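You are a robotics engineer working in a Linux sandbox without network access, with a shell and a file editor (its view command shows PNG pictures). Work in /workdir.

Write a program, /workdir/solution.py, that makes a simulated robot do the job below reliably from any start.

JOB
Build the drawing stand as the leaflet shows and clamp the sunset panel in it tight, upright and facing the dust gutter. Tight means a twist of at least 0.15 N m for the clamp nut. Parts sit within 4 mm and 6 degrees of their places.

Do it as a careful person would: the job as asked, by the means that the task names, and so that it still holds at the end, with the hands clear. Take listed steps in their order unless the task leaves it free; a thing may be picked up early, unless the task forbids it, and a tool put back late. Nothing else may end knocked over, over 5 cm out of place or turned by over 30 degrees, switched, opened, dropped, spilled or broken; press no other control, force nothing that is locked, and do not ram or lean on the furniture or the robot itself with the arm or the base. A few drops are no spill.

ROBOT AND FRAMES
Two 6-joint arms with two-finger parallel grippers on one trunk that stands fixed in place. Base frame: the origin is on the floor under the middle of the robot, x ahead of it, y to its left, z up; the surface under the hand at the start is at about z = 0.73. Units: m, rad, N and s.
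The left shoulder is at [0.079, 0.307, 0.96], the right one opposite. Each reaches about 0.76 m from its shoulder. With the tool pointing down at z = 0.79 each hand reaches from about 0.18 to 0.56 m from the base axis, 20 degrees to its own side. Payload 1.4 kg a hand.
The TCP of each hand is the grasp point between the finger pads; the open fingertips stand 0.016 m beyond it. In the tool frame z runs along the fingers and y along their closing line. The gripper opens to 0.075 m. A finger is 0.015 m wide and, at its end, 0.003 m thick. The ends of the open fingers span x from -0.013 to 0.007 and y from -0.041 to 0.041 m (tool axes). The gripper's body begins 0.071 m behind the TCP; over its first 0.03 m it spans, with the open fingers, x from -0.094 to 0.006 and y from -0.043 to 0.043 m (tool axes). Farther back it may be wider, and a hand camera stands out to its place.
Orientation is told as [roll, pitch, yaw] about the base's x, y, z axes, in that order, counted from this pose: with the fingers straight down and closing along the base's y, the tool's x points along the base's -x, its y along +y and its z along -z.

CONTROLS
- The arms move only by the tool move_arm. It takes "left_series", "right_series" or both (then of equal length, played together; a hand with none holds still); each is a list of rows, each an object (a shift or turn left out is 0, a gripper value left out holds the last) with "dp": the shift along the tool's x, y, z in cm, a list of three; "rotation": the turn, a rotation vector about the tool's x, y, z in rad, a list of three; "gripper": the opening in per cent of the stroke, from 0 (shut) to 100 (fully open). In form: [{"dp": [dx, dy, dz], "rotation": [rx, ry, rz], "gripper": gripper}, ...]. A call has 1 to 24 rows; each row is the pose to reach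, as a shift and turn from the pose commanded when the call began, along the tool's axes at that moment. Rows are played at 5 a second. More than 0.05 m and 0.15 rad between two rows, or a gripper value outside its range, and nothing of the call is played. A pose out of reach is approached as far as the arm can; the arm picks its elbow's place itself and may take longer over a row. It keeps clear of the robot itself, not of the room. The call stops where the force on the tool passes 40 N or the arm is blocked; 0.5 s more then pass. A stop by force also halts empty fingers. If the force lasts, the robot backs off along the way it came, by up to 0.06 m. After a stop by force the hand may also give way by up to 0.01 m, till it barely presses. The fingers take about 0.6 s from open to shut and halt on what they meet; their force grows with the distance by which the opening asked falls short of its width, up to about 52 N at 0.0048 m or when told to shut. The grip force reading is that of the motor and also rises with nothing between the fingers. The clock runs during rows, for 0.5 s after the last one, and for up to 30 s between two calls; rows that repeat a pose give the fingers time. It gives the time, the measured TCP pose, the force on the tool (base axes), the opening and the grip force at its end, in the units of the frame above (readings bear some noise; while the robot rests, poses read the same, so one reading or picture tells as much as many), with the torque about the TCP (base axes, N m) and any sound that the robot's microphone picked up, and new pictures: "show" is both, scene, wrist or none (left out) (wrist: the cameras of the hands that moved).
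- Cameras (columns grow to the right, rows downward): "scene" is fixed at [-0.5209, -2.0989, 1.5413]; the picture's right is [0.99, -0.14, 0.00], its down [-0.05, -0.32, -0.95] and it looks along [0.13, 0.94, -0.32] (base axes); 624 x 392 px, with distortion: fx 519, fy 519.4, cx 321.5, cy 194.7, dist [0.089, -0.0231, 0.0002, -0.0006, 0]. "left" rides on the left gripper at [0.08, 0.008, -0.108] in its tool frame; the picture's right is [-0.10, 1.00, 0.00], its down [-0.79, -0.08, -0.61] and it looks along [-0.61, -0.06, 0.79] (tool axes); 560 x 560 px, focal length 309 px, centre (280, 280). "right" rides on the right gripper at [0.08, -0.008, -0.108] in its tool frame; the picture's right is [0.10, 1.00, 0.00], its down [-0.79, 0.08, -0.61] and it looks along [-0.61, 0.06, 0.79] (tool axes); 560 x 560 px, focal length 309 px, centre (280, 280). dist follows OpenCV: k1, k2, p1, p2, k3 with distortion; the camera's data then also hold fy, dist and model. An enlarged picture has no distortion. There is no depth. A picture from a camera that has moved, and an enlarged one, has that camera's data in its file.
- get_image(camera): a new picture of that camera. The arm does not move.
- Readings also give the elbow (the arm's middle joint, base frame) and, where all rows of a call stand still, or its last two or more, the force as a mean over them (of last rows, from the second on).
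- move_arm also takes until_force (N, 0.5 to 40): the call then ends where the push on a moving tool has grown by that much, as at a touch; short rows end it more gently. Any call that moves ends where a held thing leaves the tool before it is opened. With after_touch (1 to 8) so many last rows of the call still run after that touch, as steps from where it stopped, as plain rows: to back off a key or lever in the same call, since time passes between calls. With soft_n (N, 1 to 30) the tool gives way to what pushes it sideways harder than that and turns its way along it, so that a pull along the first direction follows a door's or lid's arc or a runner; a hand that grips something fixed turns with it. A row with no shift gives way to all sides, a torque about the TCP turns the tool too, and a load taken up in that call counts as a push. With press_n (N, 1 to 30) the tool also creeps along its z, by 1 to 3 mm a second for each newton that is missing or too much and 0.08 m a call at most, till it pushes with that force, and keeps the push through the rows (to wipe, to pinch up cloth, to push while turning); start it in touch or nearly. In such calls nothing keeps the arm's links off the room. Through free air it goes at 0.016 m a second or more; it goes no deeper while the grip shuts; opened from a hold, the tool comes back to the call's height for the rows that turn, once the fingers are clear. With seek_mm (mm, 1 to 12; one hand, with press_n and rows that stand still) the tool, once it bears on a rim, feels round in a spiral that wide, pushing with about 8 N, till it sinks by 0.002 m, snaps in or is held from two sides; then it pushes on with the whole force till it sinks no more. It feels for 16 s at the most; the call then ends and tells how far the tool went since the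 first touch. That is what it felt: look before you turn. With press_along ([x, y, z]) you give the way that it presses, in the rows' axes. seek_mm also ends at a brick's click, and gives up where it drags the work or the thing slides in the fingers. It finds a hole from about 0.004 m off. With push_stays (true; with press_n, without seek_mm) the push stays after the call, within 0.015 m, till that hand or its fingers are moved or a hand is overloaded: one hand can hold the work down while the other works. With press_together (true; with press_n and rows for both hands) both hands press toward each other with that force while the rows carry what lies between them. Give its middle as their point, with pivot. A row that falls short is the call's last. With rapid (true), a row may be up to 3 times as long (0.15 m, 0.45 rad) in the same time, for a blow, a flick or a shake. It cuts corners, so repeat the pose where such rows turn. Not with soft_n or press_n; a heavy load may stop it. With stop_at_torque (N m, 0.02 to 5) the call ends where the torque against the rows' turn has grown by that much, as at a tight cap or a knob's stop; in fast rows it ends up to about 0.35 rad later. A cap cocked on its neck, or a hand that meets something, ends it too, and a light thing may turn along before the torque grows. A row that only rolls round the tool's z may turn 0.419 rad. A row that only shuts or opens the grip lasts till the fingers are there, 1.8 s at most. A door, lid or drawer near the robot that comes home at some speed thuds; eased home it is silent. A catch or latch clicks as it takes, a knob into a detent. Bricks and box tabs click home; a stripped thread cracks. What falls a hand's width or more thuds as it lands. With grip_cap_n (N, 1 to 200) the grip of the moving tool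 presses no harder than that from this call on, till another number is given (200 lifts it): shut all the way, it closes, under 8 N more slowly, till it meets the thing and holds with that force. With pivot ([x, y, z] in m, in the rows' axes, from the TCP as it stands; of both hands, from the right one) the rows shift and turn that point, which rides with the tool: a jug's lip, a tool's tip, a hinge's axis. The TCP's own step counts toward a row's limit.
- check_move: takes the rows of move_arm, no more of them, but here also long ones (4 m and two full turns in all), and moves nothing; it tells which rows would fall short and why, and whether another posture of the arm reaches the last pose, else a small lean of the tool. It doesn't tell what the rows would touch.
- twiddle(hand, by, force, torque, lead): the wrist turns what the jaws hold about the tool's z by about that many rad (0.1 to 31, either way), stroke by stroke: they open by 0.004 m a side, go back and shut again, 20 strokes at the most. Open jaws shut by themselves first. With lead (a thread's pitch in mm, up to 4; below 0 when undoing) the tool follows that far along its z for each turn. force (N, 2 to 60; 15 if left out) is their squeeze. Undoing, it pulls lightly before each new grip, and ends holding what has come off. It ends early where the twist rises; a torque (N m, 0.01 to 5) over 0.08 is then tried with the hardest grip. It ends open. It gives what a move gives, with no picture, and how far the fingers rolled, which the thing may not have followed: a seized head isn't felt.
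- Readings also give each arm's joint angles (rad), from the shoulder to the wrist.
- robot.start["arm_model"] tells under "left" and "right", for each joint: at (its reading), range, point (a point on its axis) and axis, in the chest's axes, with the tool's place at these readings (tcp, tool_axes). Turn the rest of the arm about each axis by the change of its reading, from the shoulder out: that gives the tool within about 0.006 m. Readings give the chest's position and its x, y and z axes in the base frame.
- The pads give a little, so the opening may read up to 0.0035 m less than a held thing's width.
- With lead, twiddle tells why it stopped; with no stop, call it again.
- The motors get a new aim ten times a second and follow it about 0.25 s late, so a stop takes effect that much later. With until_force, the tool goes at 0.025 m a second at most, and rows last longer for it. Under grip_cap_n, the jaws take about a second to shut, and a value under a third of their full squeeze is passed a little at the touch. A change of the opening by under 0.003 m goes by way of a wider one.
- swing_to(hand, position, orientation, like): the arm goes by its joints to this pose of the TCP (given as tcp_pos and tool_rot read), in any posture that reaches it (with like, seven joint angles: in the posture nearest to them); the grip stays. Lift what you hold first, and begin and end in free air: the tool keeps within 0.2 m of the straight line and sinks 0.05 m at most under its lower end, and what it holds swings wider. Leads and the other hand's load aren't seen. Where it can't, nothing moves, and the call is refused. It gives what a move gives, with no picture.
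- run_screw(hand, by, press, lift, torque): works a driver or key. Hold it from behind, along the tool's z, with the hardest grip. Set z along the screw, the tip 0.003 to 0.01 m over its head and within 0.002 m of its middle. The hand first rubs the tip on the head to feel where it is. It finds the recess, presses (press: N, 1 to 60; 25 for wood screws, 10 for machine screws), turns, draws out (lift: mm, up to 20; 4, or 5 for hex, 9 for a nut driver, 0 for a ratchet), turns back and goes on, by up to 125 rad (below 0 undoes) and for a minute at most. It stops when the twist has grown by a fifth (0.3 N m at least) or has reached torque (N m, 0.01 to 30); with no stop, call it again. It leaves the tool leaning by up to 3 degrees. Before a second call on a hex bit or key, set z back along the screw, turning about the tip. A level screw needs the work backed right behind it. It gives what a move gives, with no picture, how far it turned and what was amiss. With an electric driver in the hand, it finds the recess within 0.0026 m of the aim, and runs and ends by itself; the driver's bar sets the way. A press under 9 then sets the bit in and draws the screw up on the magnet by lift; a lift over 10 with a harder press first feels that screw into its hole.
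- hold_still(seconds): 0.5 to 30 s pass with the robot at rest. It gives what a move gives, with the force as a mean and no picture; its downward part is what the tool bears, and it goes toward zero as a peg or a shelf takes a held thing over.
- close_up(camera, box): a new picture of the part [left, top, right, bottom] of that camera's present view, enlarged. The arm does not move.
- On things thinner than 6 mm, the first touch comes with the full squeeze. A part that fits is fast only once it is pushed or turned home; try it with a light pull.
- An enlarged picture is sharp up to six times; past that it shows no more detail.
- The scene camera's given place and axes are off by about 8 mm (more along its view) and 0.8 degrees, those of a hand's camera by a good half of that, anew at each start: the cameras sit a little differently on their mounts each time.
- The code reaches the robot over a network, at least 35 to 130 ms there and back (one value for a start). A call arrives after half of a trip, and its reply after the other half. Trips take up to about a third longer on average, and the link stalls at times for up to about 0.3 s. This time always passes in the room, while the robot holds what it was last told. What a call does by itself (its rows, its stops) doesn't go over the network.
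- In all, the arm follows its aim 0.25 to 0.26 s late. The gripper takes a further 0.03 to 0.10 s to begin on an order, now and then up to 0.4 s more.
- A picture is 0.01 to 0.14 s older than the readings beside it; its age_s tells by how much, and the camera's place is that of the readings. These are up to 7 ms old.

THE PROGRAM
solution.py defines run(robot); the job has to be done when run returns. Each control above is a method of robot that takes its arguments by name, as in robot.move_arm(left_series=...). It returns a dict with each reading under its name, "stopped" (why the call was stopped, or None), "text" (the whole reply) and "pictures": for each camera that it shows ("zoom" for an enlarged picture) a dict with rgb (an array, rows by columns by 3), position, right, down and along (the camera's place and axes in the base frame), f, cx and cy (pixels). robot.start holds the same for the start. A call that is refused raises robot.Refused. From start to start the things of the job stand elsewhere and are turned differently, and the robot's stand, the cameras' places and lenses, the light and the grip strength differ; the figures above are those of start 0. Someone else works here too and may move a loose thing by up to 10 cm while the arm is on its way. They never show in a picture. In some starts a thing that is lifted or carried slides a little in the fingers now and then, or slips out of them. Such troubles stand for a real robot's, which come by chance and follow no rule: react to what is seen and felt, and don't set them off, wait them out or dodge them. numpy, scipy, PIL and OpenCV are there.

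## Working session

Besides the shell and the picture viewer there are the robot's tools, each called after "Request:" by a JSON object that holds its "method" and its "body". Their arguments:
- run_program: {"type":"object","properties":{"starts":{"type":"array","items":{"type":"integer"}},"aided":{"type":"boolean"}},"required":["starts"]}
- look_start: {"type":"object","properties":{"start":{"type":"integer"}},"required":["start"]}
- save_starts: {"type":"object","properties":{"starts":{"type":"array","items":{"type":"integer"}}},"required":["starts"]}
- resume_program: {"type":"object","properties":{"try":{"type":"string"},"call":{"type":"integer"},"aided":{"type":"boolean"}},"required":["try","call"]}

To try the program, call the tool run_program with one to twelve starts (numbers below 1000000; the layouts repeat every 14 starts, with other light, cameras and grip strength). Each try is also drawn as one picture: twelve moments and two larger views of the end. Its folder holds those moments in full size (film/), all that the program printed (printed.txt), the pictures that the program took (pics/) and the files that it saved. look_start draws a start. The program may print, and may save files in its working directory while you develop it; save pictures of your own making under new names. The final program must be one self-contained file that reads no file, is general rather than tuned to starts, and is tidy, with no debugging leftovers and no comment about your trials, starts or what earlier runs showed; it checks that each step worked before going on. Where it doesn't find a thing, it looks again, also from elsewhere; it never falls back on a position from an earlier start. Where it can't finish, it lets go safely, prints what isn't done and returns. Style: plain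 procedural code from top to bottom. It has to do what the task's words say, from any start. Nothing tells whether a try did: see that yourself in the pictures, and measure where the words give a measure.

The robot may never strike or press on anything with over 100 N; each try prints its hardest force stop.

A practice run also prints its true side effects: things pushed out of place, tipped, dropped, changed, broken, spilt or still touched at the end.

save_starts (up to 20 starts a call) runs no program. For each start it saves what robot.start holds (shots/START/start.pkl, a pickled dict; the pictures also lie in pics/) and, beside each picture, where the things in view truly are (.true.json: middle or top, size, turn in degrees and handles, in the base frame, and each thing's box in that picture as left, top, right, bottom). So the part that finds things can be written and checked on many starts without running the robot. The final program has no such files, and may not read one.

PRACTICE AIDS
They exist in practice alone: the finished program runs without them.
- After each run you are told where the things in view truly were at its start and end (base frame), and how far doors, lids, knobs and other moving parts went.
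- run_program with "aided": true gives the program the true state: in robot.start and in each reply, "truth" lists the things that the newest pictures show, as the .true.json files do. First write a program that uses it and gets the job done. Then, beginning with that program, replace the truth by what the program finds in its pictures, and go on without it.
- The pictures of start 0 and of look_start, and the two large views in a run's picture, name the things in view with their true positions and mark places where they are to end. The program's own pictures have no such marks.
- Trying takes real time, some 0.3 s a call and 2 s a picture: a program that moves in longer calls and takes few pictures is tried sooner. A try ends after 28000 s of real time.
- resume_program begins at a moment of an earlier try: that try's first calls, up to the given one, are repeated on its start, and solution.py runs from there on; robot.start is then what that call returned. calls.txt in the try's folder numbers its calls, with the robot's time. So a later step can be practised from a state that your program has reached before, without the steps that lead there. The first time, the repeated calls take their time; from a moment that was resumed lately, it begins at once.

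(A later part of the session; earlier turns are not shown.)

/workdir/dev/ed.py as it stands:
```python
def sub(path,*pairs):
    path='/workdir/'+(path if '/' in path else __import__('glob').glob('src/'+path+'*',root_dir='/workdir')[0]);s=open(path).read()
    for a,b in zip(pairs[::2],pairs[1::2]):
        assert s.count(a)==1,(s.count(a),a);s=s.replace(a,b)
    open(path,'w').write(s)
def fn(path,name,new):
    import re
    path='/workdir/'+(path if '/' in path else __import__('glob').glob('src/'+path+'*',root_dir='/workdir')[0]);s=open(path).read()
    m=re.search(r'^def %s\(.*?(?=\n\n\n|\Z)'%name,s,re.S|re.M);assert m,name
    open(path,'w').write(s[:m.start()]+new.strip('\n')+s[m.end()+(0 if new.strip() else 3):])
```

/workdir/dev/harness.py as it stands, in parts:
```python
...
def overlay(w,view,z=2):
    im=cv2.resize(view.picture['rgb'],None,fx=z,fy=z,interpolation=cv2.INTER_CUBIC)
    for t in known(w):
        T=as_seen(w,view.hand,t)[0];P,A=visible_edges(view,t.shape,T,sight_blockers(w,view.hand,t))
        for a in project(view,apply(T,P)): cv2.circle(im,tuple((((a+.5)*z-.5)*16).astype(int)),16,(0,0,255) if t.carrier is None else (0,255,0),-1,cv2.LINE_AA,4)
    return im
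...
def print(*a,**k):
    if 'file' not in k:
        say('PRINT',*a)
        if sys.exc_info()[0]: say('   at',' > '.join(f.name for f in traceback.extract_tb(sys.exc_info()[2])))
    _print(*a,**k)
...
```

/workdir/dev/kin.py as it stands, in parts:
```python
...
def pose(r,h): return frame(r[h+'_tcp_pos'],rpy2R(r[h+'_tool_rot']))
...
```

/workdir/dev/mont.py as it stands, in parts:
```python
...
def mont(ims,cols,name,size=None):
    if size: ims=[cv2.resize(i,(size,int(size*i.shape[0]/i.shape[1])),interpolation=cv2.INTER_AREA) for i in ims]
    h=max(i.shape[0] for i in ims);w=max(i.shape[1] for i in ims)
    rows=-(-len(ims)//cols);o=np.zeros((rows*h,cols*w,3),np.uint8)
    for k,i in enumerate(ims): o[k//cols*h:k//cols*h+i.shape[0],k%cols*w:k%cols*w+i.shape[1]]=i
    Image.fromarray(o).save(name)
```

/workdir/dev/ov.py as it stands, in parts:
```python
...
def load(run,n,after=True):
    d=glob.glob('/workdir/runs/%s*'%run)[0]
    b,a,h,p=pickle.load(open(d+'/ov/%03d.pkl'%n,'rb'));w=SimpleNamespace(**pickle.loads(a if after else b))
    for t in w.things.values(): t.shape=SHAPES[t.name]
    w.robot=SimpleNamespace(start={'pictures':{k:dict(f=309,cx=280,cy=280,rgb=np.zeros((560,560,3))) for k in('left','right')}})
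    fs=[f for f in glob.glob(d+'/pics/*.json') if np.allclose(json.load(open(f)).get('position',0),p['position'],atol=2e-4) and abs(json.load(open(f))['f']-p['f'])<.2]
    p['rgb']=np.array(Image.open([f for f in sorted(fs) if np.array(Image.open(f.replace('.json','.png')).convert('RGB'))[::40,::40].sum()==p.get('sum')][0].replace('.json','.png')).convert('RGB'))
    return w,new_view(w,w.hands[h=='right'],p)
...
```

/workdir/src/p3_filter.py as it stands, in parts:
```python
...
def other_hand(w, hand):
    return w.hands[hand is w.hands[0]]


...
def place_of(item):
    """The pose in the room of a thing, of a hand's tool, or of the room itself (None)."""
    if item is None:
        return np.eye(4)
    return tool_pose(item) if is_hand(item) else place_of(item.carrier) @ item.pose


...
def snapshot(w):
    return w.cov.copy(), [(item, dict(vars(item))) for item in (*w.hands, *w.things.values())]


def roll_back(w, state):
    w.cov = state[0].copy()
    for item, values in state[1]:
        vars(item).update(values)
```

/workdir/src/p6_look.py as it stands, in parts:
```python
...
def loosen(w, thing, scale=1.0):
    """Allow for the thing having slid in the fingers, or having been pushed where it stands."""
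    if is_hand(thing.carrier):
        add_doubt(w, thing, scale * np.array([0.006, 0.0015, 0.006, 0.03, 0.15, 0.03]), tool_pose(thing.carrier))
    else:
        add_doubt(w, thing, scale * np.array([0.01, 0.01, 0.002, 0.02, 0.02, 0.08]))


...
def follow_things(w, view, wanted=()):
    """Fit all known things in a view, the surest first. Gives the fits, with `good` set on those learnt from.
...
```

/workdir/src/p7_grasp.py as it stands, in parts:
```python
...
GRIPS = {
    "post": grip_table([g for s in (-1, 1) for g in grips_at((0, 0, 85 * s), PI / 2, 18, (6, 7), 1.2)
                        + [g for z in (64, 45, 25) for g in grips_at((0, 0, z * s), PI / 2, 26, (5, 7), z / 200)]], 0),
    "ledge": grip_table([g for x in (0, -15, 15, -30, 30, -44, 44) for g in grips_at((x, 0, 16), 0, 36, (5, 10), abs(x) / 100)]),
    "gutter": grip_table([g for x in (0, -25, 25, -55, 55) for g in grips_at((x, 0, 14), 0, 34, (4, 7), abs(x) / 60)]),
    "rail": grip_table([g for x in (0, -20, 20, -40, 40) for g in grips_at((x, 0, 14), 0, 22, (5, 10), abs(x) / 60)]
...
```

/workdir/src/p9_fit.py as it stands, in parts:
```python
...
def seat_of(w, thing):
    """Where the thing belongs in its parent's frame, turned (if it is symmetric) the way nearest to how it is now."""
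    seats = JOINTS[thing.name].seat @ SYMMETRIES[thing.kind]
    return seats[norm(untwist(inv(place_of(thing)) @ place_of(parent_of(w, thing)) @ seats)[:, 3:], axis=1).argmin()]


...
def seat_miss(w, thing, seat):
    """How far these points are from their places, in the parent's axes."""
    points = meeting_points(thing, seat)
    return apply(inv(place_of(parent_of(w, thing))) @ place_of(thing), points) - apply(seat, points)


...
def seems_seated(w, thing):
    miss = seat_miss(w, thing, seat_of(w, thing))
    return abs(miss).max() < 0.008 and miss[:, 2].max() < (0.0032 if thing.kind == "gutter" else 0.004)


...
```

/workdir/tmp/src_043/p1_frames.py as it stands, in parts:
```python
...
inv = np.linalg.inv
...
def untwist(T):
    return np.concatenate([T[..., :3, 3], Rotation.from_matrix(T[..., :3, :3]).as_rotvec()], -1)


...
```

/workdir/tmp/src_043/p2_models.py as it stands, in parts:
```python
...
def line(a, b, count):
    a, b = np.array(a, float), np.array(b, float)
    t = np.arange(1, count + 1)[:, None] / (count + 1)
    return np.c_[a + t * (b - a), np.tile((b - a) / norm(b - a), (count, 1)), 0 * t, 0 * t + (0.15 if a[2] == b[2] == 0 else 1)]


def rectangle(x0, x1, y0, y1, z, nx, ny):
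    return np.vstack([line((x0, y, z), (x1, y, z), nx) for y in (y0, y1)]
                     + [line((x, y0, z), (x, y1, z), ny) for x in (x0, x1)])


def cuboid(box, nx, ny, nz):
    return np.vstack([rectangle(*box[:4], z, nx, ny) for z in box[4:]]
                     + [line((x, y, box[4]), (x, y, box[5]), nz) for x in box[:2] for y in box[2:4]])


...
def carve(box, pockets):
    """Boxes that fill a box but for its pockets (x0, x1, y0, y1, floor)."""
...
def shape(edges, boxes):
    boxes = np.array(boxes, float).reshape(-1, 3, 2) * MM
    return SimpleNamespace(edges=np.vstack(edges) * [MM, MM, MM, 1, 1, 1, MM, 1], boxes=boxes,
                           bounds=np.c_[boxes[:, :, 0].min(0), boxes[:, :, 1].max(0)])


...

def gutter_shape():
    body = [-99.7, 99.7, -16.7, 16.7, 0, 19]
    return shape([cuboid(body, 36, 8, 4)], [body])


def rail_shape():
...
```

```bash
cd /workdir/dev; python - <<'EOF'
from ed import *
fn('p2','gutter_shape','''
def gutter_shape():
    body = [-99.5, 99.5, -16.5, 16.5, 0, 19.5]
    return shape([cuboid(body, 36, 8, 4), rectangle(-97.7, 97.7, -14.3, 14.3, 2, 14, 8)], carve(body, [[-98.5, 98.5, -15.5, 15.5, 2]]))
''')
sub('p9','0.0032 if','0.0024 if')
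EOF
cat > t_pan2.py <<'EOF'
from ov import *
def pan(inner=None,n=30,top=163):
    body = [-90, 90, -3, 3, 0, top]
    return shape([cuboid(body, 30, 0, 30)]+([line((x,-3,1),(x,-3,162),n) for x in(-inner,inner)] if inner else []), [body])
cases=[(28,431,-3,13),(28,452,-3,13)]
for s in(26,27,28,34):
    L=open(glob.glob('/workdir/runs/044_start%d'%s)[0]+'/dev.txt').read().split('\n')
    for i,l in enumerate(L):
        if 'TRUTH sun' in l and 'home' in L[i-1]: cases.append((s,int(l.split()[0]),float(l.split('[')[1].split()[0]),0))
D=[(load('044_start%d'%c[0],c[1]-1,False),load('044_start%d'%c[0],c[1],False)[1]) for c in cases]
for name,sh in dict(old=pan(),a=pan(88.3)).items():
    print(name)
    for ((w,v),v2),c in zip(D,cases):
        v2.hand=other_hand(w,v.hand)
        st=snapshot(w);g=w.things['panel'];g.shape=sh;loosen(w,g,.4)
        fs=[follow_things(w,u,['panel','base']).get('panel') for u in(v,v2)];m=seat_miss(w,g,seat_of(w,g))*1e3
        print('  ',c,*['%.2f %.2f %.2f|'%(f.share,f.support,f.merit) for f in fs if f],m[:,:2].mean(0),m[::2,2]);roll_back(w,st)
EOF
OMP_NUM_THREADS=1 python t_pan2.py
```

```text
old
   (28, 431, -3, 13) 0.99 0.83 0.89| 0.77 0.69 0.62| [ 0.35 -0.55] [15.04 10.64]
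   (28, 452, -3, 13) 0.95 0.75 0.85| 0.82 0.71 0.62| [ 0.15 -1.01] [13.39 11.44]
   (26, 596, -0.2, 0) 0.98 0.67 0.81| 0.92 0.83 0.70| [ 0.22 -0.71] [2.1  1.41]
   (26, 611, 1.7, 0) 0.96 0.67 0.81| 0.88 0.78 0.74| [3.06 0.37] [1.77 1.11]
   (26, 624, 0.7, 0) 1.00 0.67 0.85| 0.92 0.86 0.73| [2.62 0.57] [1.33 1.58]
   (27, 586, -1.2, 0) 0.97 0.67 0.86| 0.95 0.88 0.80| [-1.41 -0.33] [ 0.81 -0.16]
   (27, 810, -0.2, 0) 0.97 0.67 0.88| 0.79 0.56 0.73| [-0.54 -1.4 ] [2.13 1.94]
   (27, 835, 0.8, 0) 0.97 0.67 0.88| 0.95 0.88 0.85| [ 0.08 -0.78] [1.87 1.54]
   (28, 686, 1.0, 0) 0.93 0.67 0.81| 0.71 0.50 0.68| [ 1.16 -1.13] [2.03 2.56]
   (28, 703, 2.0, 0) 0.96 0.67 0.87| 0.95 0.88 0.80| [ 1.25 -0.27] [1.39 2.03]
   (28, 726, -1.0, 0) 0.98 0.67 0.86| 0.82 0.79 0.72| [-1.85 -0.05] [1.64 0.9 ]
   (34, 448, 1.6, 0) 0.95 0.93 0.85| [2.24 1.54] [-1.85 -0.2 ]
   (34, 465, -0.4, 0) 0.96 0.93 0.85| [-0.98  0.82] [ 0.39 -0.75]
   (34, 503, 0.6, 0) 0.92 0.88 0.83| [ 0.43 -0.5 ] [2.78 2.25]
a
   (28, 431, -3, 13) 1.00 0.84 0.91| 0.71 0.68 0.55| [ 0.61 -0.66] [15.09 11.02]
   (28, 452, -3, 13) 0.97 0.82 0.88| 0.66 0.61 0.48| [-0.08 -0.37] [14.16 12.4 ]
   (26, 596, -0.2, 0) 0.97 0.67 0.79| 0.91 0.87 0.71| [ 0.31 -0.71] [1.93 1.38]
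   (26, 611, 1.7, 0) 0.99 0.67 0.79| 0.74 0.72 0.61| [1.26 0.49] [1.72 1.03]
   (26, 624, 0.7, 0) 1.00 0.67 0.82| 0.83 0.82 0.61| [0.99 0.52] [1.41 1.24]
   (27, 586, -1.2, 0) 0.97 0.67 0.86| 0.97 0.95 0.80| [-1.44 -0.31] [ 0.67 -0.41]
   (27, 810, -0.2, 0) 0.97 0.67 0.88| 0.88 0.80 0.76| [-0.79 -1.47] [2.19 2.01]
   (27, 835, 0.8, 0) 0.97 0.67 0.88| 0.95 0.92 0.81| [ 0.   -0.78] [1.87 1.49]
   (28, 686, 1.0, 0) 0.90 0.67 0.82| 0.79 0.50 0.73| [ 1.19 -1.05] [1.96 2.6 ]
   (28, 703, 2.0, 0) 0.95 0.67 0.86| 0.94 0.90 0.80| [ 1.37 -0.26] [1.26 2.11]
   (28, 726, -1.0, 0) 0.96 0.67 0.86| 0.87 0.77 0.77| [-1.77 -0.09] [2.97 2.4 ]
   (34, 448, 1.6, 0) 1.00 0.94 0.79| 0.91 0.90 0.73| [2.2  0.59] [-1.77 -0.65]
   (34, 465, -0.4, 0) 0.88 0.86 0.76| [-0.9  -0.49] [1.56 0.43]
   (34, 503, 0.6, 0) 0.93 0.86 0.83| [ 0.36 -0.37] [2.66 2.12]
```

```bash
cd /workdir/dev; python - <<'EOF'
from ed import *
fn('p2','panel_shape','''
def panel_shape():
    body, picture_sides = [-90, 90, -3, 3, 0, 163], [line((x, -3, 1), (x, -3, 162), 30) for x in (-88.3, 88.3)]
    return shape([cuboid(body, 30, 0, 30)] + picture_sides, [body])
''')
EOF
cat > t_tmp.py <<'EOF'
from ov import *
ims=[]
for n,sc in((431,.4),(431,2),(423,1),(423,3)):
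    w,v=load('044_start28',n,False);g=w.things['panel'];loosen(w,g,sc)
    f=follow_things(w,v,['panel','base'])['panel'];m=seat_miss(w,g,seat_of(w,g))*1e3
    print('%.2f %.2f %.2f|'%(f.share,f.support,f.merit),m.ravel(),untwist(inv(place_of(w.things['ledge']))@place_of(g))[3:]*1e3,untwist(g.pose@GRIPS['panel'].tools[g.grips_tried[-1][1]])*1e3);ims.append(overlay(w,v))
mont(ims,2,'/workdir/tmp/a.png',800)
EOF
OMP_NUM_THREADS=1 python t_tmp.py
```

```text
0.87 0.73 0.70| [ 0.47 -5.77 17.26  0.33 -5.77 17.26  0.39 -1.68 13.64  0.25 -1.68 13.64] [ 0.09 20.1  22.71] [  1.64  -0.78   0.47 -21.08  -4.42  10.96]
0.86 0.70 0.74| [ 1.47 -8.59 18.01  1.2  -8.59 18.02  1.25 -0.4  14.43  0.98 -0.41 14.44] [ 0.32 19.88 45.49] [ 2.03  0.3  -0.68 -1.34 -4.77 -0.56]
0.88 0.83 0.76| [ 2.93 -9.51 31.54  2.59 -9.59 32.46  2.29  2.16 21.84  1.95  2.08 22.77] [153.74  58.8   60.64] [  3.08  -0.63  -1.42  -3.11  -1.16 -12.94]
0.89 0.84 0.77| [ 2.96 -9.64 31.63  2.62 -9.72 32.56  2.3   2.19 21.9   1.96  2.11 22.83] [154.2   59.06  61.49] [  3.11  -0.62  -1.47  -2.61  -0.86 -13.76]
```

View /workdir/tmp/a.png

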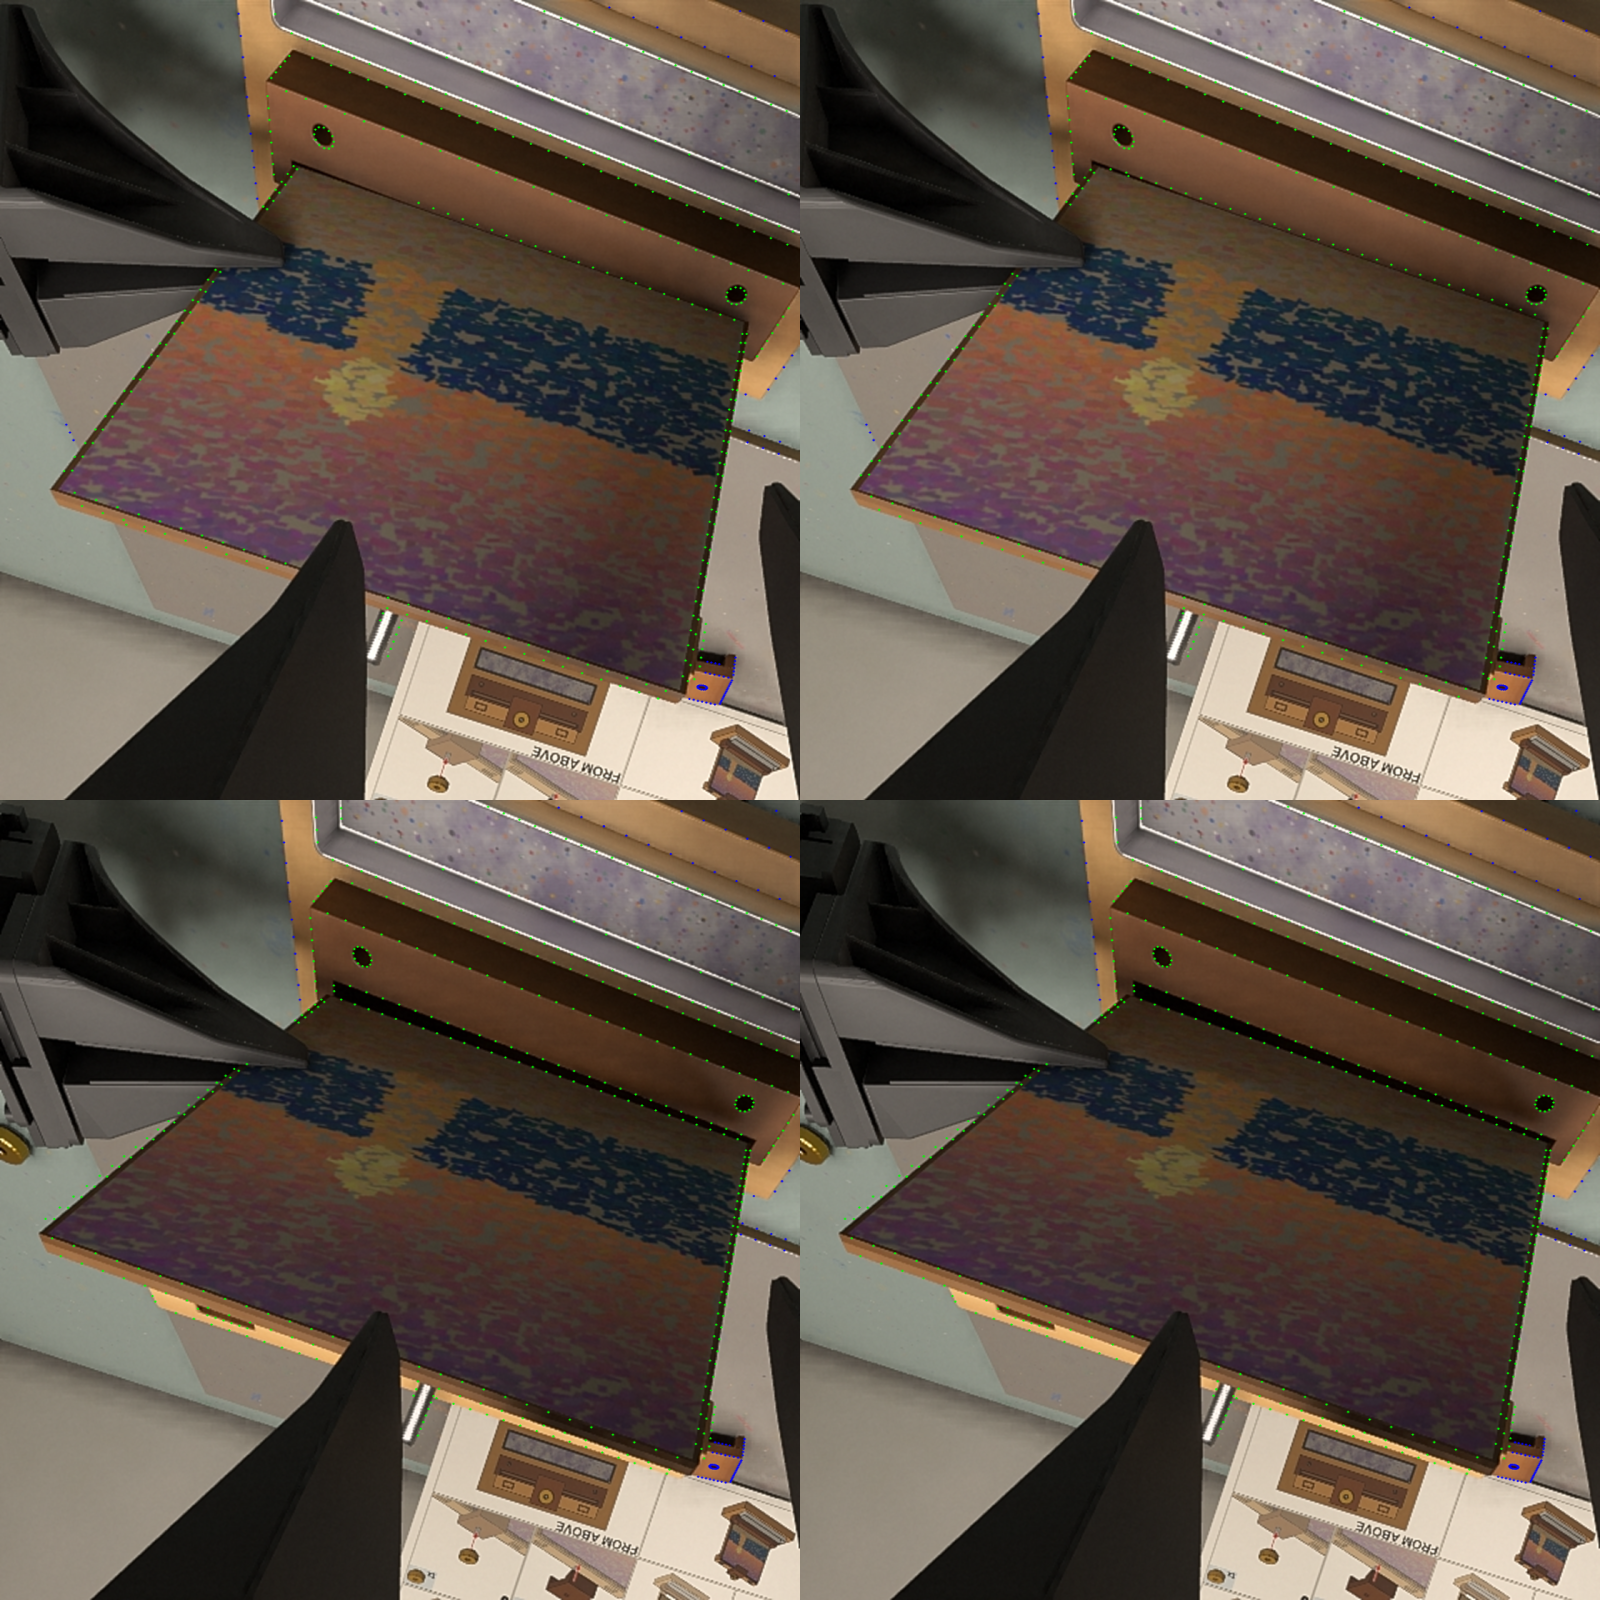

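```bash
cd /workdir; ls; wc -l src/*; cat src/p9_fit.py
```

```text
chk.sh
dev
mk.sh
pics
runs
shots
sm.sh
solution.py
src
start0
tmp
   190 src/p1_frames.py
   148 src/p2_models.py
   143 src/p3_filter.py
   202 src/p4_edges.py
   329 src/p5_motion.py
   114 src/p6_look.py
   224 src/p6z_find.py
   265 src/p7_grasp.py
   156 src/p8_build.py
   254 src/p9_fit.py
    70 src/q1_nut.py
    57 src/q2_job.py
  2152 total
# ---------------------------------------------------------------- fitting the parts

def joint(parent, seat, entry):
    """A part's seat on its parent, and how far above it the two first meet (mm)."""
    return SimpleNamespace(parent=parent, seat=frame(np.array(seat) * MM), entry=entry * MM)


def filled_in(*stages):
    """Columns of numbers that run evenly from stage to stage. Each stage begins with the number of its row."""
    rows, *columns = np.transpose(stages)
    return np.array([np.interp(np.arange(rows[-1] + 1), rows, column) for column in columns])


JOINTS = {"post 1": joint("base", (-70, 40, 105), 20),
          "post 2": joint("base", (70, 40, 105), 20),
          "ledge": joint("base", (0, 12, 30), 14),
          "gutter": joint("base", (0, -35, 25.2), 4.8),
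          "rail": joint("base", (0, 40, 180), 20),
          "panel": joint("ledge", (0, 10, 8.5), 15.5),
          "clamp": joint("rail", (0, -7.6, 10), 25),
          "nut": joint("rail", (0, 0, 38), 9)}
# Ways into a seat: how far the leading point is behind its place and over the rim (mm), how far the part leans
# to the front (rad), and how hard it is pushed down (N). The panel's leading corner sweeps across the groove.
STRAIGHT_IN = filled_in((0, 0, 2.5, 0, 0), (4, 0, -0.2, 0, 0.8), (9, 0, -0.8, 0, 2), (19, 0, -1.5, 0, 2), (23, 0, -4, 0, 1.6))
CORNER_FIRST = filled_in((0, 2.5, 2.5, 0.14, 0), (4, 2.5, -1.5, 0.14, 0.5), (13, -3.5, -3, 0.14, 1.2),
                         (19, -1.5, -4, 0.03, 1.5), (23, 0, -5, 0, 1.2))
PANEL_SLANT = 0.06
HOME = 0.0022
SEATED = np.array([0.0004, 0.0004, 0.0002, 0.003, 0.003, 0.006])


def parent_of(w, thing):
    return w.things[JOINTS[thing.name].parent]


def seat_of(w, thing):
    """Where the thing belongs in its parent's frame, turned (if it is symmetric) the way nearest to how it is now."""
    seats = JOINTS[thing.name].seat @ SYMMETRIES[thing.kind]
    return seats[norm(untwist(inv(place_of(thing)) @ place_of(parent_of(w, thing)) @ seats)[:, 3:], axis=1).argmin()]


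def meeting_points(thing, seat):
    """Points, in the thing's frame, where it meets its parent: the lowest, if it comes aslant."""
    if thing.kind in ("clamp", "nut"):
        return apply(inv(seat), JOINTS["nut"].seat[:3, 3] + 0.008 * np.array([[1, 0, 0], [-1, 0, 0]]))
    heights = corners(thing, seat)[:, 2]
    return corners(thing, np.eye(4))[heights < heights.min() + 0.001]


def seat_miss(w, thing, seat):
    """How far these points are from their places, in the parent's axes."""
    points = meeting_points(thing, seat)
    return apply(inv(place_of(parent_of(w, thing))) @ place_of(thing), points) - apply(seat, points)


def above_seat(w, thing, seat, height, front=0.0):
    """The tool pose that holds the thing this high above its seat."""
    return place_of(parent_of(w, thing)) @ shift(0, -front, height) @ seat @ inv(thing.pose)


def mouth(thing, seat):
    """The middle of where the thing first meets its parent, in the parent's frame."""
    return apply(seat, meeting_points(thing, seat)).mean(0) + [0, 0, JOINTS[thing.name].entry]


def gripped_end(thing):
    """Towards which end (-1 or 1) of its own x axis a thing is held."""
    return math.copysign(1, inv(thing.pose)[0, 3])


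def watch_joint(w, hand, thing):
    """Bring a free hand's camera to where it sees the thing meet the stand."""
    parent = parent_of(w, thing)
    mates = [w.things["post 1"], w.things["post 2"]] if thing.kind == "rail" else [parent]
    return go_to_see(w, hand, apply(place_of(parent), mouth(thing, JOINTS[thing.name].seat))[0], [thing, *mates])


def look_from_both(w, hand, thing):
    """Look at the thing and the stand with the hand that fits it and, enlarged, with the other one."""
    base = w.things["base"]
    around = apply(place_of(parent_of(w, thing)), mouth(thing, JOINTS[thing.name].seat) + 0.06 * np.r_[np.eye(3), -np.eye(3)])
    seen = [look(w, hand, thing, base), look(w, other_hand(w, hand), thing, base, zoom_on=np.r_[corners(thing), around])]
    return any(seen) and base.trust > 0


def bring_over_seat(w, thing, seat):
    hand, entry = thing.carrier, JOINTS[thing.name].entry
    front = 0.04 if thing.kind in ("ledge", "panel") else 0
    travel(w, hand, postures_for(hand, above_seat(w, thing, seat, entry + 0.018, front)))
    loosen(w, thing, 0.3)
    look(w, hand, thing)
    glide(w, hand, above_seat(w, thing, seat, entry + 0.01), 0.008, True)
    watch_joint(w, other_hand(w, hand), thing)
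    look_from_both(w, hand, thing)


def line_up(w, thing, seat, start):
    """Look and correct until the thing hangs at `start`, in its parent's frame."""
    hand = thing.carrier
    for _ in range(4):
        points = apply(thing.pose, meeting_points(thing, seat))
        settle(w, hand, above_seat(w, thing, start, 0), points, 0.0008)
        loosen(w, thing, 0.04)
        seen = look_from_both(w, hand, thing)
        if seen and abs(apply(tool_pose(hand) - above_seat(w, thing, start, 0), points)).max() < 0.0013:
            return
        if not seen:
            watch_joint(w, other_hand(w, hand), thing)
    if not seen:
        raise Failed(f"the pictures do not show the {thing.name} over its seat")


def enter(w, thing, seat):
    """Line a part up over its seat and feel the way past the rim."""
    hand, point = thing.carrier, meeting_points(thing, seat).mean(0)
    back, height, lean, push = CORNER_FIRST if thing.kind == "panel" else STRAIGHT_IN
    way = shift(0, back * MM, height * MM) @ frame(mouth(thing, seat)) @ turn(X, lean) @ frame(rotation=seat[:3, :3]) @ frame(-point)
    line_up(w, thing, seat, way[0])
    press_through(w, hand, bearing(hand, above_seat(w, thing, way, 0), apply(thing.pose, point)[0], push))


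def has_entered(w, thing, seat):
    miss = seat_miss(w, thing, seat)
    return miss[:, 2].mean() < JOINTS[thing.name].entry - 0.0012 and abs(miss[:, :2]).max() < 0.006


def slide_home(w, thing, seat):
    """Slide a part down in short steps until it stops."""
    hand, point = thing.carrier, apply(thing.pose, meeting_points(thing, seat)).mean(0)
    relax(w, hand)
    while True:
        x, y, height = seat_miss(w, thing, seat).mean(0)
        heights = np.linspace(height, max(height - 0.005, min(height, 0) - 0.001), 5)
        press_through(w, hand, bearing(hand, above_seat(w, thing, shift(0.8 * x, 0.8 * y) @ seat, heights), point, 1.5))
        say('slide', seat_miss(w, thing, seat).ravel() * 1e3)
        if heights[-1] < 0 or seat_miss(w, thing, seat)[:, 2].mean() > height - 0.0025:
            return


def look_at_joint(w, thing):
    """Look again after a push, which may have shifted the thing in the fingers and the stand on the table."""
    loosen(w, thing, 0.15)
    add_doubt(w, w.things["base"], 0.5 * NUDGED)
    look_from_both(w, thing.carrier, thing)


def aslant(thing, seat):
    """How a part comes down into its seat. The panel leads with its gripped corner; the groove then guides the rest."""
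    if thing.kind != "panel":
        return seat
    corner = shift(gripped_end(thing) * thing.shape.bounds[0, 1])
    return seat @ corner @ turn(Y, gripped_end(thing) * PANEL_SLANT) @ inv(corner)


def put_into_seat(w, thing, seat):
    """Lower a part into its seat. Where it sticks on the rim, lift it and aim a little to the other side."""
    hand, slanted, offset = thing.carrier, aslant(thing, seat), np.zeros(2)
    for count in range(7):
        enter(w, thing, shift(*offset) @ slanted)
        say('lowered', seat_miss(w, thing, slanted).ravel() * 1e3)
        if not has_entered(w, thing, slanted):
            look_at_joint(w, thing)
            say('stuck', seat_miss(w, thing, slanted).ravel() * 1e3)
        if has_entered(w, thing, slanted) and slanted is not seat:
            slide_home(w, thing, slanted)
        for _ in range(3):
            if has_entered(w, thing, slanted):
                slide_home(w, thing, seat)
                look_at_joint(w, thing)
                say('home', seat_miss(w, thing, seat).ravel() * 1e3)
                if seat_miss(w, thing, seat)[:, 2].max() < HOME:
                    return
        offset = np.clip(offset - seat_miss(w, thing, slanted)[:, :2].mean(0), -0.003, 0.003) / 2 + w.random.normal(0, 0.0005, 2)
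        relax(w, hand)
        rise = max(JOINTS[thing.name].entry - seat_miss(w, thing, seat)[:, 2].min(), 0) + 0.005
        press_through(w, hand, postures_for(hand, shift(z=np.linspace(0, rise, 8)) @ tool_pose(hand)))
        if count % 2:
            watch_joint(w, other_hand(w, hand), thing)
    raise Failed(f"the {thing.name} does not go into its seat")


def ease_gutter_in(w, gutter, seat):
    """Let the light gutter find its shallow recess by its own weight.

    It is set down a little behind and beside its place, nudged forward by a finger, and drawn along to the recess's end.
    """
    hand, base, held = gutter.carrier, w.things["base"], inv(gutter.pose)
    beside, loose = -gripped_end(gutter) * seat[0, 0], GRIPS["gutter"].widths[0] + 0.004

    def move(*stages):
        x, y, z = filled_in(*stages) * MM
        press_through(w, hand, joints_for(hand, place_of(base) @ shift(beside * x, y, z) @ seat @ held)[0])

    line_up(w, gutter, seat, shift(0.006 * beside, 0.002, 0.0075) @ seat)
    move((0, 6, 2, 7.5), (3, 6, 2, 4.5))
    assume(w, gutter, base, place_of(base) @ seat, JUST_PUT)
    set_grip(w, hand, loose)
    move((0, 6, 2, 4.5), (2, 6, 0, 2), (9, 6, -7, 2), (11, 6, -7, 2), (15, 6, -0.5, 2))
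    set_grip(w, hand, 0)
    move((0, 6, -0.5, 2), (9, -6.5, 0, 2), (11, -6.5, 0, 2))
    relax(w, hand)
    set_grip(w, hand, loose)
    move((0, -1, 0, 2), (4, -1, 5, 2), (10, -1, -5, 2), (14, -1, 0, 2))


def fit_part(w, thing, seat):
    """Put a held part into its seat and let go."""
    hand, parent = thing.carrier, parent_of(w, thing)
    bring_over_seat(w, thing, seat)
    if thing.kind == "gutter":
        ease_gutter_in(w, thing, seat)
    else:
        put_into_seat(w, thing, seat)
    doubt = [0.003, 0.002, 0.0015, 0.05, 0.015, 0.015] if thing.kind == "gutter" else 4 * SEATED
    assume(w, thing, parent, place_of(parent) @ JOINTS[thing.name].seat, doubt)
    let_go(w, hand, thing)


def seems_seated(w, thing):
    miss = seat_miss(w, thing, seat_of(w, thing))
    return abs(miss).max() < 0.008 and miss[:, 2].max() < (0.0024 if thing.kind == "gutter" else 0.004)


def check_seat(w, thing):
    """Look, if need be from several places, whether a part that was let go sits where it belongs."""
    hand, parent = last_holder(w, thing), parent_of(w, thing)
    add_doubt(w, w.things["base"], NUDGED)
    for count in range(3):
        if count:
            watch_joint(w, other_hand(w, hand), thing)
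        seen = look_from_both(w, hand, thing)
        say('released', seen, seat_miss(w, thing, seat_of(w, thing)).ravel() * 1e3)
        if seems_seated(w, thing) and (seen or count and thing.trust > 0.3):
            lean = [1, 1, 1, 15, 15, 1] if thing.kind == "panel" else 1
            assume(w, thing, parent, place_of(parent) @ JOINTS[thing.name].seat, lean * SEATED, place_of(thing))
            thing.sits = True
            return
    assume(w, thing, None, place_of(thing), JUST_PUT)
    raise Failed(f"the {thing.name} did not stay in its seat")


def add_part(w, thing):
    """One move towards having a part in its seat: to where it can be gripped better, or into the seat itself."""
    fit, parent = JOINTS[thing.name], place_of(parent_of(w, thing))
    if not is_hand(thing.carrier):
        move = plan_move(w, thing, parent @ fit.seat, fit.entry + 0.018)
        thing.seat = inv(parent) @ move.goal
        take(w, thing, move)
        if not move.final:
            put_down(w, thing, move.goal)
            return
    fit_part(w, thing, thing.seat)
```

```bash
cd /workdir; cat mk.sh; cat dev/e1.py; cat dev/e4.py; cat dev/harness.py
```

```text
#!/bin/bash
# mk.sh            -> final solution;  mk.sh exp.py -> with the dev harness and that experiment
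cd /workdir; export LC_ALL=C
if [ -z "$1" ]; then cat src/[pq][0-9]*.py > solution.py; else cat src/[pq][0-9]*.py dev/harness.py "$1" > solution.py; fi
python -c "import ast;ast.parse(open('/workdir/solution.py').read())"
def experiment(robot): real_run(Proxy(robot))
_put=put_into_seat
def put_into_seat(w,thing,seat):
    for k in range(3 if thing.kind=='panel' else 0):
        b=w.random.uniform(-1,1,6)*[.001,.0015,.001,0,0,.012]*(k>0);say('BIAS',b*1e3)
        DEV.bias=b;_put(w,thing,seat);truth('sunset panel');relax(w,thing.carrier)
        press_through(w,thing.carrier,postures_for(thing.carrier,shift(z=np.linspace(0,.024,8))@tool_pose(thing.carrier)))
    DEV.bias=np.zeros(6)
    _put(w,thing,seat)
DEV.bias=np.zeros(6)
_enter=enter
def enter(w,thing,seat): _enter(w,thing,seat@twist(DEV.bias))
_check=check_seat
def check_seat(w,g):
    for k in range(5 if g.kind=='gutter' and len(g.grips_tried)<3 and not hasattr(DEV,'done') else 0):
        DEV.done=1
        attempt(_check,w,g);truth('dust gutter');g.sits=False
        hand,G=last_holder(w,g),GRIPS['gutter'].tools[g.grips_tried[-1][1]]
        glide(w,hand,place_of(w.things['base'])@g.seat@G,0.008,True);set_grip(w,hand,0)
        assume(w,g,hand,tool_pose(hand)@inv(G),IN_HAND,tool_pose(hand));glide(w,hand,shift(z=.02)@tool_pose(hand),.01)
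        b=w.random.uniform(-1,1,6)*[.003,.0015,.0015,0,.006,.008];say('BIAS',b*1e3)
        fit_part(w,g,g.seat@twist(b))
    _check(w,g);truth({'gutter':'dust gutter','panel':'sunset panel'}.get(g.kind))
    if g.kind=='panel': raise KeyboardInterrupt
def experiment(robot):
    DEV.cap=2200
    try: real_run(Proxy(robot))
    except KeyboardInterrupt: pass

# ======== DEV HARNESS
import pickle,time,os,traceback,sys
from PIL import Image
cv2.setNumThreads(1)
np.set_printoptions(precision=1,suppress=True,linewidth=200)
DEV=SimpleNamespace(n=0,log=None,truth={},t0=time.time(),w=None,cap=3000)
def say(*a):
    if DEV.log is None: DEV.log=open('dev.txt','w')
    print('%d'%DEV.n,*a,file=DEV.log,flush=True)
class Proxy:
    def __init__(s,robot): s.r=robot;s.start=robot.start;s.Refused=robot.Refused
    def __getattr__(s,name):
        def call(**k):
            DEV.n+=1
            if time.time()-DEV.t0>DEV.cap: raise TimeoutError('dev cap')
            r=getattr(s.r,name)(**k)
            for t in r.get('truth') or []: DEV.truth[t['name']]=t
            if name in('move_arm','twiddle','hold_still'):
                hs=[h for h in('left','right') if h+'_series' in k or k.get('hand')==h]
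                extra=[l for l in r['text'].split('\n') if not l.startswith(('left_','right_','chest','time_s','left joints','right joints'))]
                say(' mv',*['%s%d p%s F%s M%s w%.1f g%.0f'%(h[0],len(k.get(h+'_series',[])),np.array(r[h+'_tcp_pos'])*1e3,np.array(r[h+'_force']),r[h+'_moment'],r[h+'_grip_width']*1e3,r[h+'_gripper_force']) for h in hs],{a:b for a,b in k.items() if 'series' not in a} or '',r['stopped'] or '',' | '.join(extra)[:300])
            return r
        return call
def overlay(w,view,z=2):
    im=cv2.resize(view.picture['rgb'],None,fx=z,fy=z,interpolation=cv2.INTER_CUBIC)
    for t in known(w):
        T=as_seen(w,view.hand,t)[0];P,A=visible_edges(view,t.shape,T,sight_blockers(w,view.hand,t))
        for a in project(view,apply(T,P)): cv2.circle(im,tuple((((a+.5)*z-.5)*16).astype(int)),16,(0,0,255) if t.carrier is None else (0,255,0),-1,cv2.LINE_AA,4)
    return im
def dump(w):
    return pickle.dumps({k:v for k,v in vars(w).items() if k not in('robot','reading')})
_follow=follow_things
def follow_things(w,view,*a,**k):
    before=dump(w)
    fits=_follow(w,view,*a,**k)
    say('LOOK',view.hand.name[0],'f%.0f'%view.f,*['%s%s %d,%d/%.0f/%d'%('' if f.good else '!',n.replace(' ',''),100*f.share,100*f.support,f.surprise,f.count) for n,f in fits.items()])
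    os.makedirs('ov',exist_ok=True)
    pickle.dump((before,dump(w),view.hand.name,{**{k:v for k,v in view.picture.items() if k!='rgb'},'sum':view.picture['rgb'][::40,::40].sum()}),open('ov/%03d.pkl'%DEV.n,'wb'))
    return fits
def checkpoint(w,tag):
    pickle.dump((dump(w),w.robot.start,DEV.n),open('ck_%s.pkl'%tag.replace(' ',''),'wb'));say('CHECKPOINT',tag,'real %.0fs'%(time.time()-DEV.t0))
def restore(robot,path):
    d,start,DEV.n=pickle.load(open(path,'rb'));w=SimpleNamespace(**pickle.loads(d));w.reading=robot.start;w.robot=Proxy(robot);w.robot.start=start
    for t in w.things.values(): t.shape=SHAPES[t.name]
    return w
def off(w,t): return untwist(inv(place_of(parent_of(w,t))@seat_of(w,t))@place_of(t))*1e3
def start_no(): return int(__import__('re').search(r'start(\d+)',os.getcwd()).group(1))
_print=print
def print(*a,**k):
    if 'file' not in k:
        say('PRINT',*a)
        if sys.exc_info()[0]: say('   at',' > '.join(f.name for f in traceback.extract_tb(sys.exc_info()[2])))
    _print(*a,**k)
_next=next_move
def next_move(w):
    checkpoint(w,'%d'%DEV.n);say('STEP',[p.name for p in loose_parts(w)][:1],*['%s %.1f'%(t.name,t.trust) for t in w.things.values() if t.trust<.3]);return _next(w)
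_find=find
def find(w,t,v,least):
    r=_find(w,t,v,least);say('FIND',t.name,'least %.2f'%least,r and '%.2f'%r,is_known(t) and (place_of(t)[:3,3]*1e3,round(math.degrees(heading(place_of(t))))));return r
_take=take
def take(w,t,m):
    g=GRIPS[t.kind];say('TAKE',t.name,m.hand.name,untwist(g.tools[m.grip]@DOWN)*1e3,'skew %.2f'%norm(untwist(inv(place_of(t)@g.tools[m.grip])@m.tool)[3:]),'cost %.1f'%m.cost,m.final or m.goal[:3,3]*1e3)
    _take(w,t,m);say('in hand',untwist(t.pose@g.tools[m.grip])*1e3)
_carry=carry_base
def carry_base(w,c):
    say('CARRY',c.way[0,:3,3]*1e3,c.way[-1,:3,3]*1e3,'cost %.1f'%c.cost);_carry(w,c);say('carried',untwist(inv(c.way[-1])@w.things['base'].pose)*1e3)
_route=free_route
def free_route(w,hand,goal,gap):
    t0=time.time();r=_route(w,hand,goal,gap)
    if r is None or len(r)>3 or held_by(w,hand): say(' route',gap,r is not None and (true_chain(hand,r)[6][:,2,3]*1e3).astype(int),'%.1fs'%(time.time()-t0))
    return r
def truth(*names):
    b=DEV.truth.get('stand base')
    for n in names:
        t=DEV.truth.get(n)
        if t and b: say('TRUTH',n,(turn(Z,-math.radians(b['yaw']))[:3,:3]@(np.array(t['centre'])-b['centre']))*1e3,'yaw',t['yaw']-b['yaw'],'tilt',t['tilt'],t['foot_top_z'],'base',b['centre'],b['yaw'])
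def resume_from(robot,path):
    global new_world
    w=restore(robot,path);new_world=lambda r:w
    return w
real_run=run
def run(robot):
    try: experiment(robot)
    except Exception: say(traceback.format_exc());_print(traceback.format_exc()[-600:])
    say('END real %.0fs cpu %.0f'%(time.time()-DEV.t0,time.process_time()))
```

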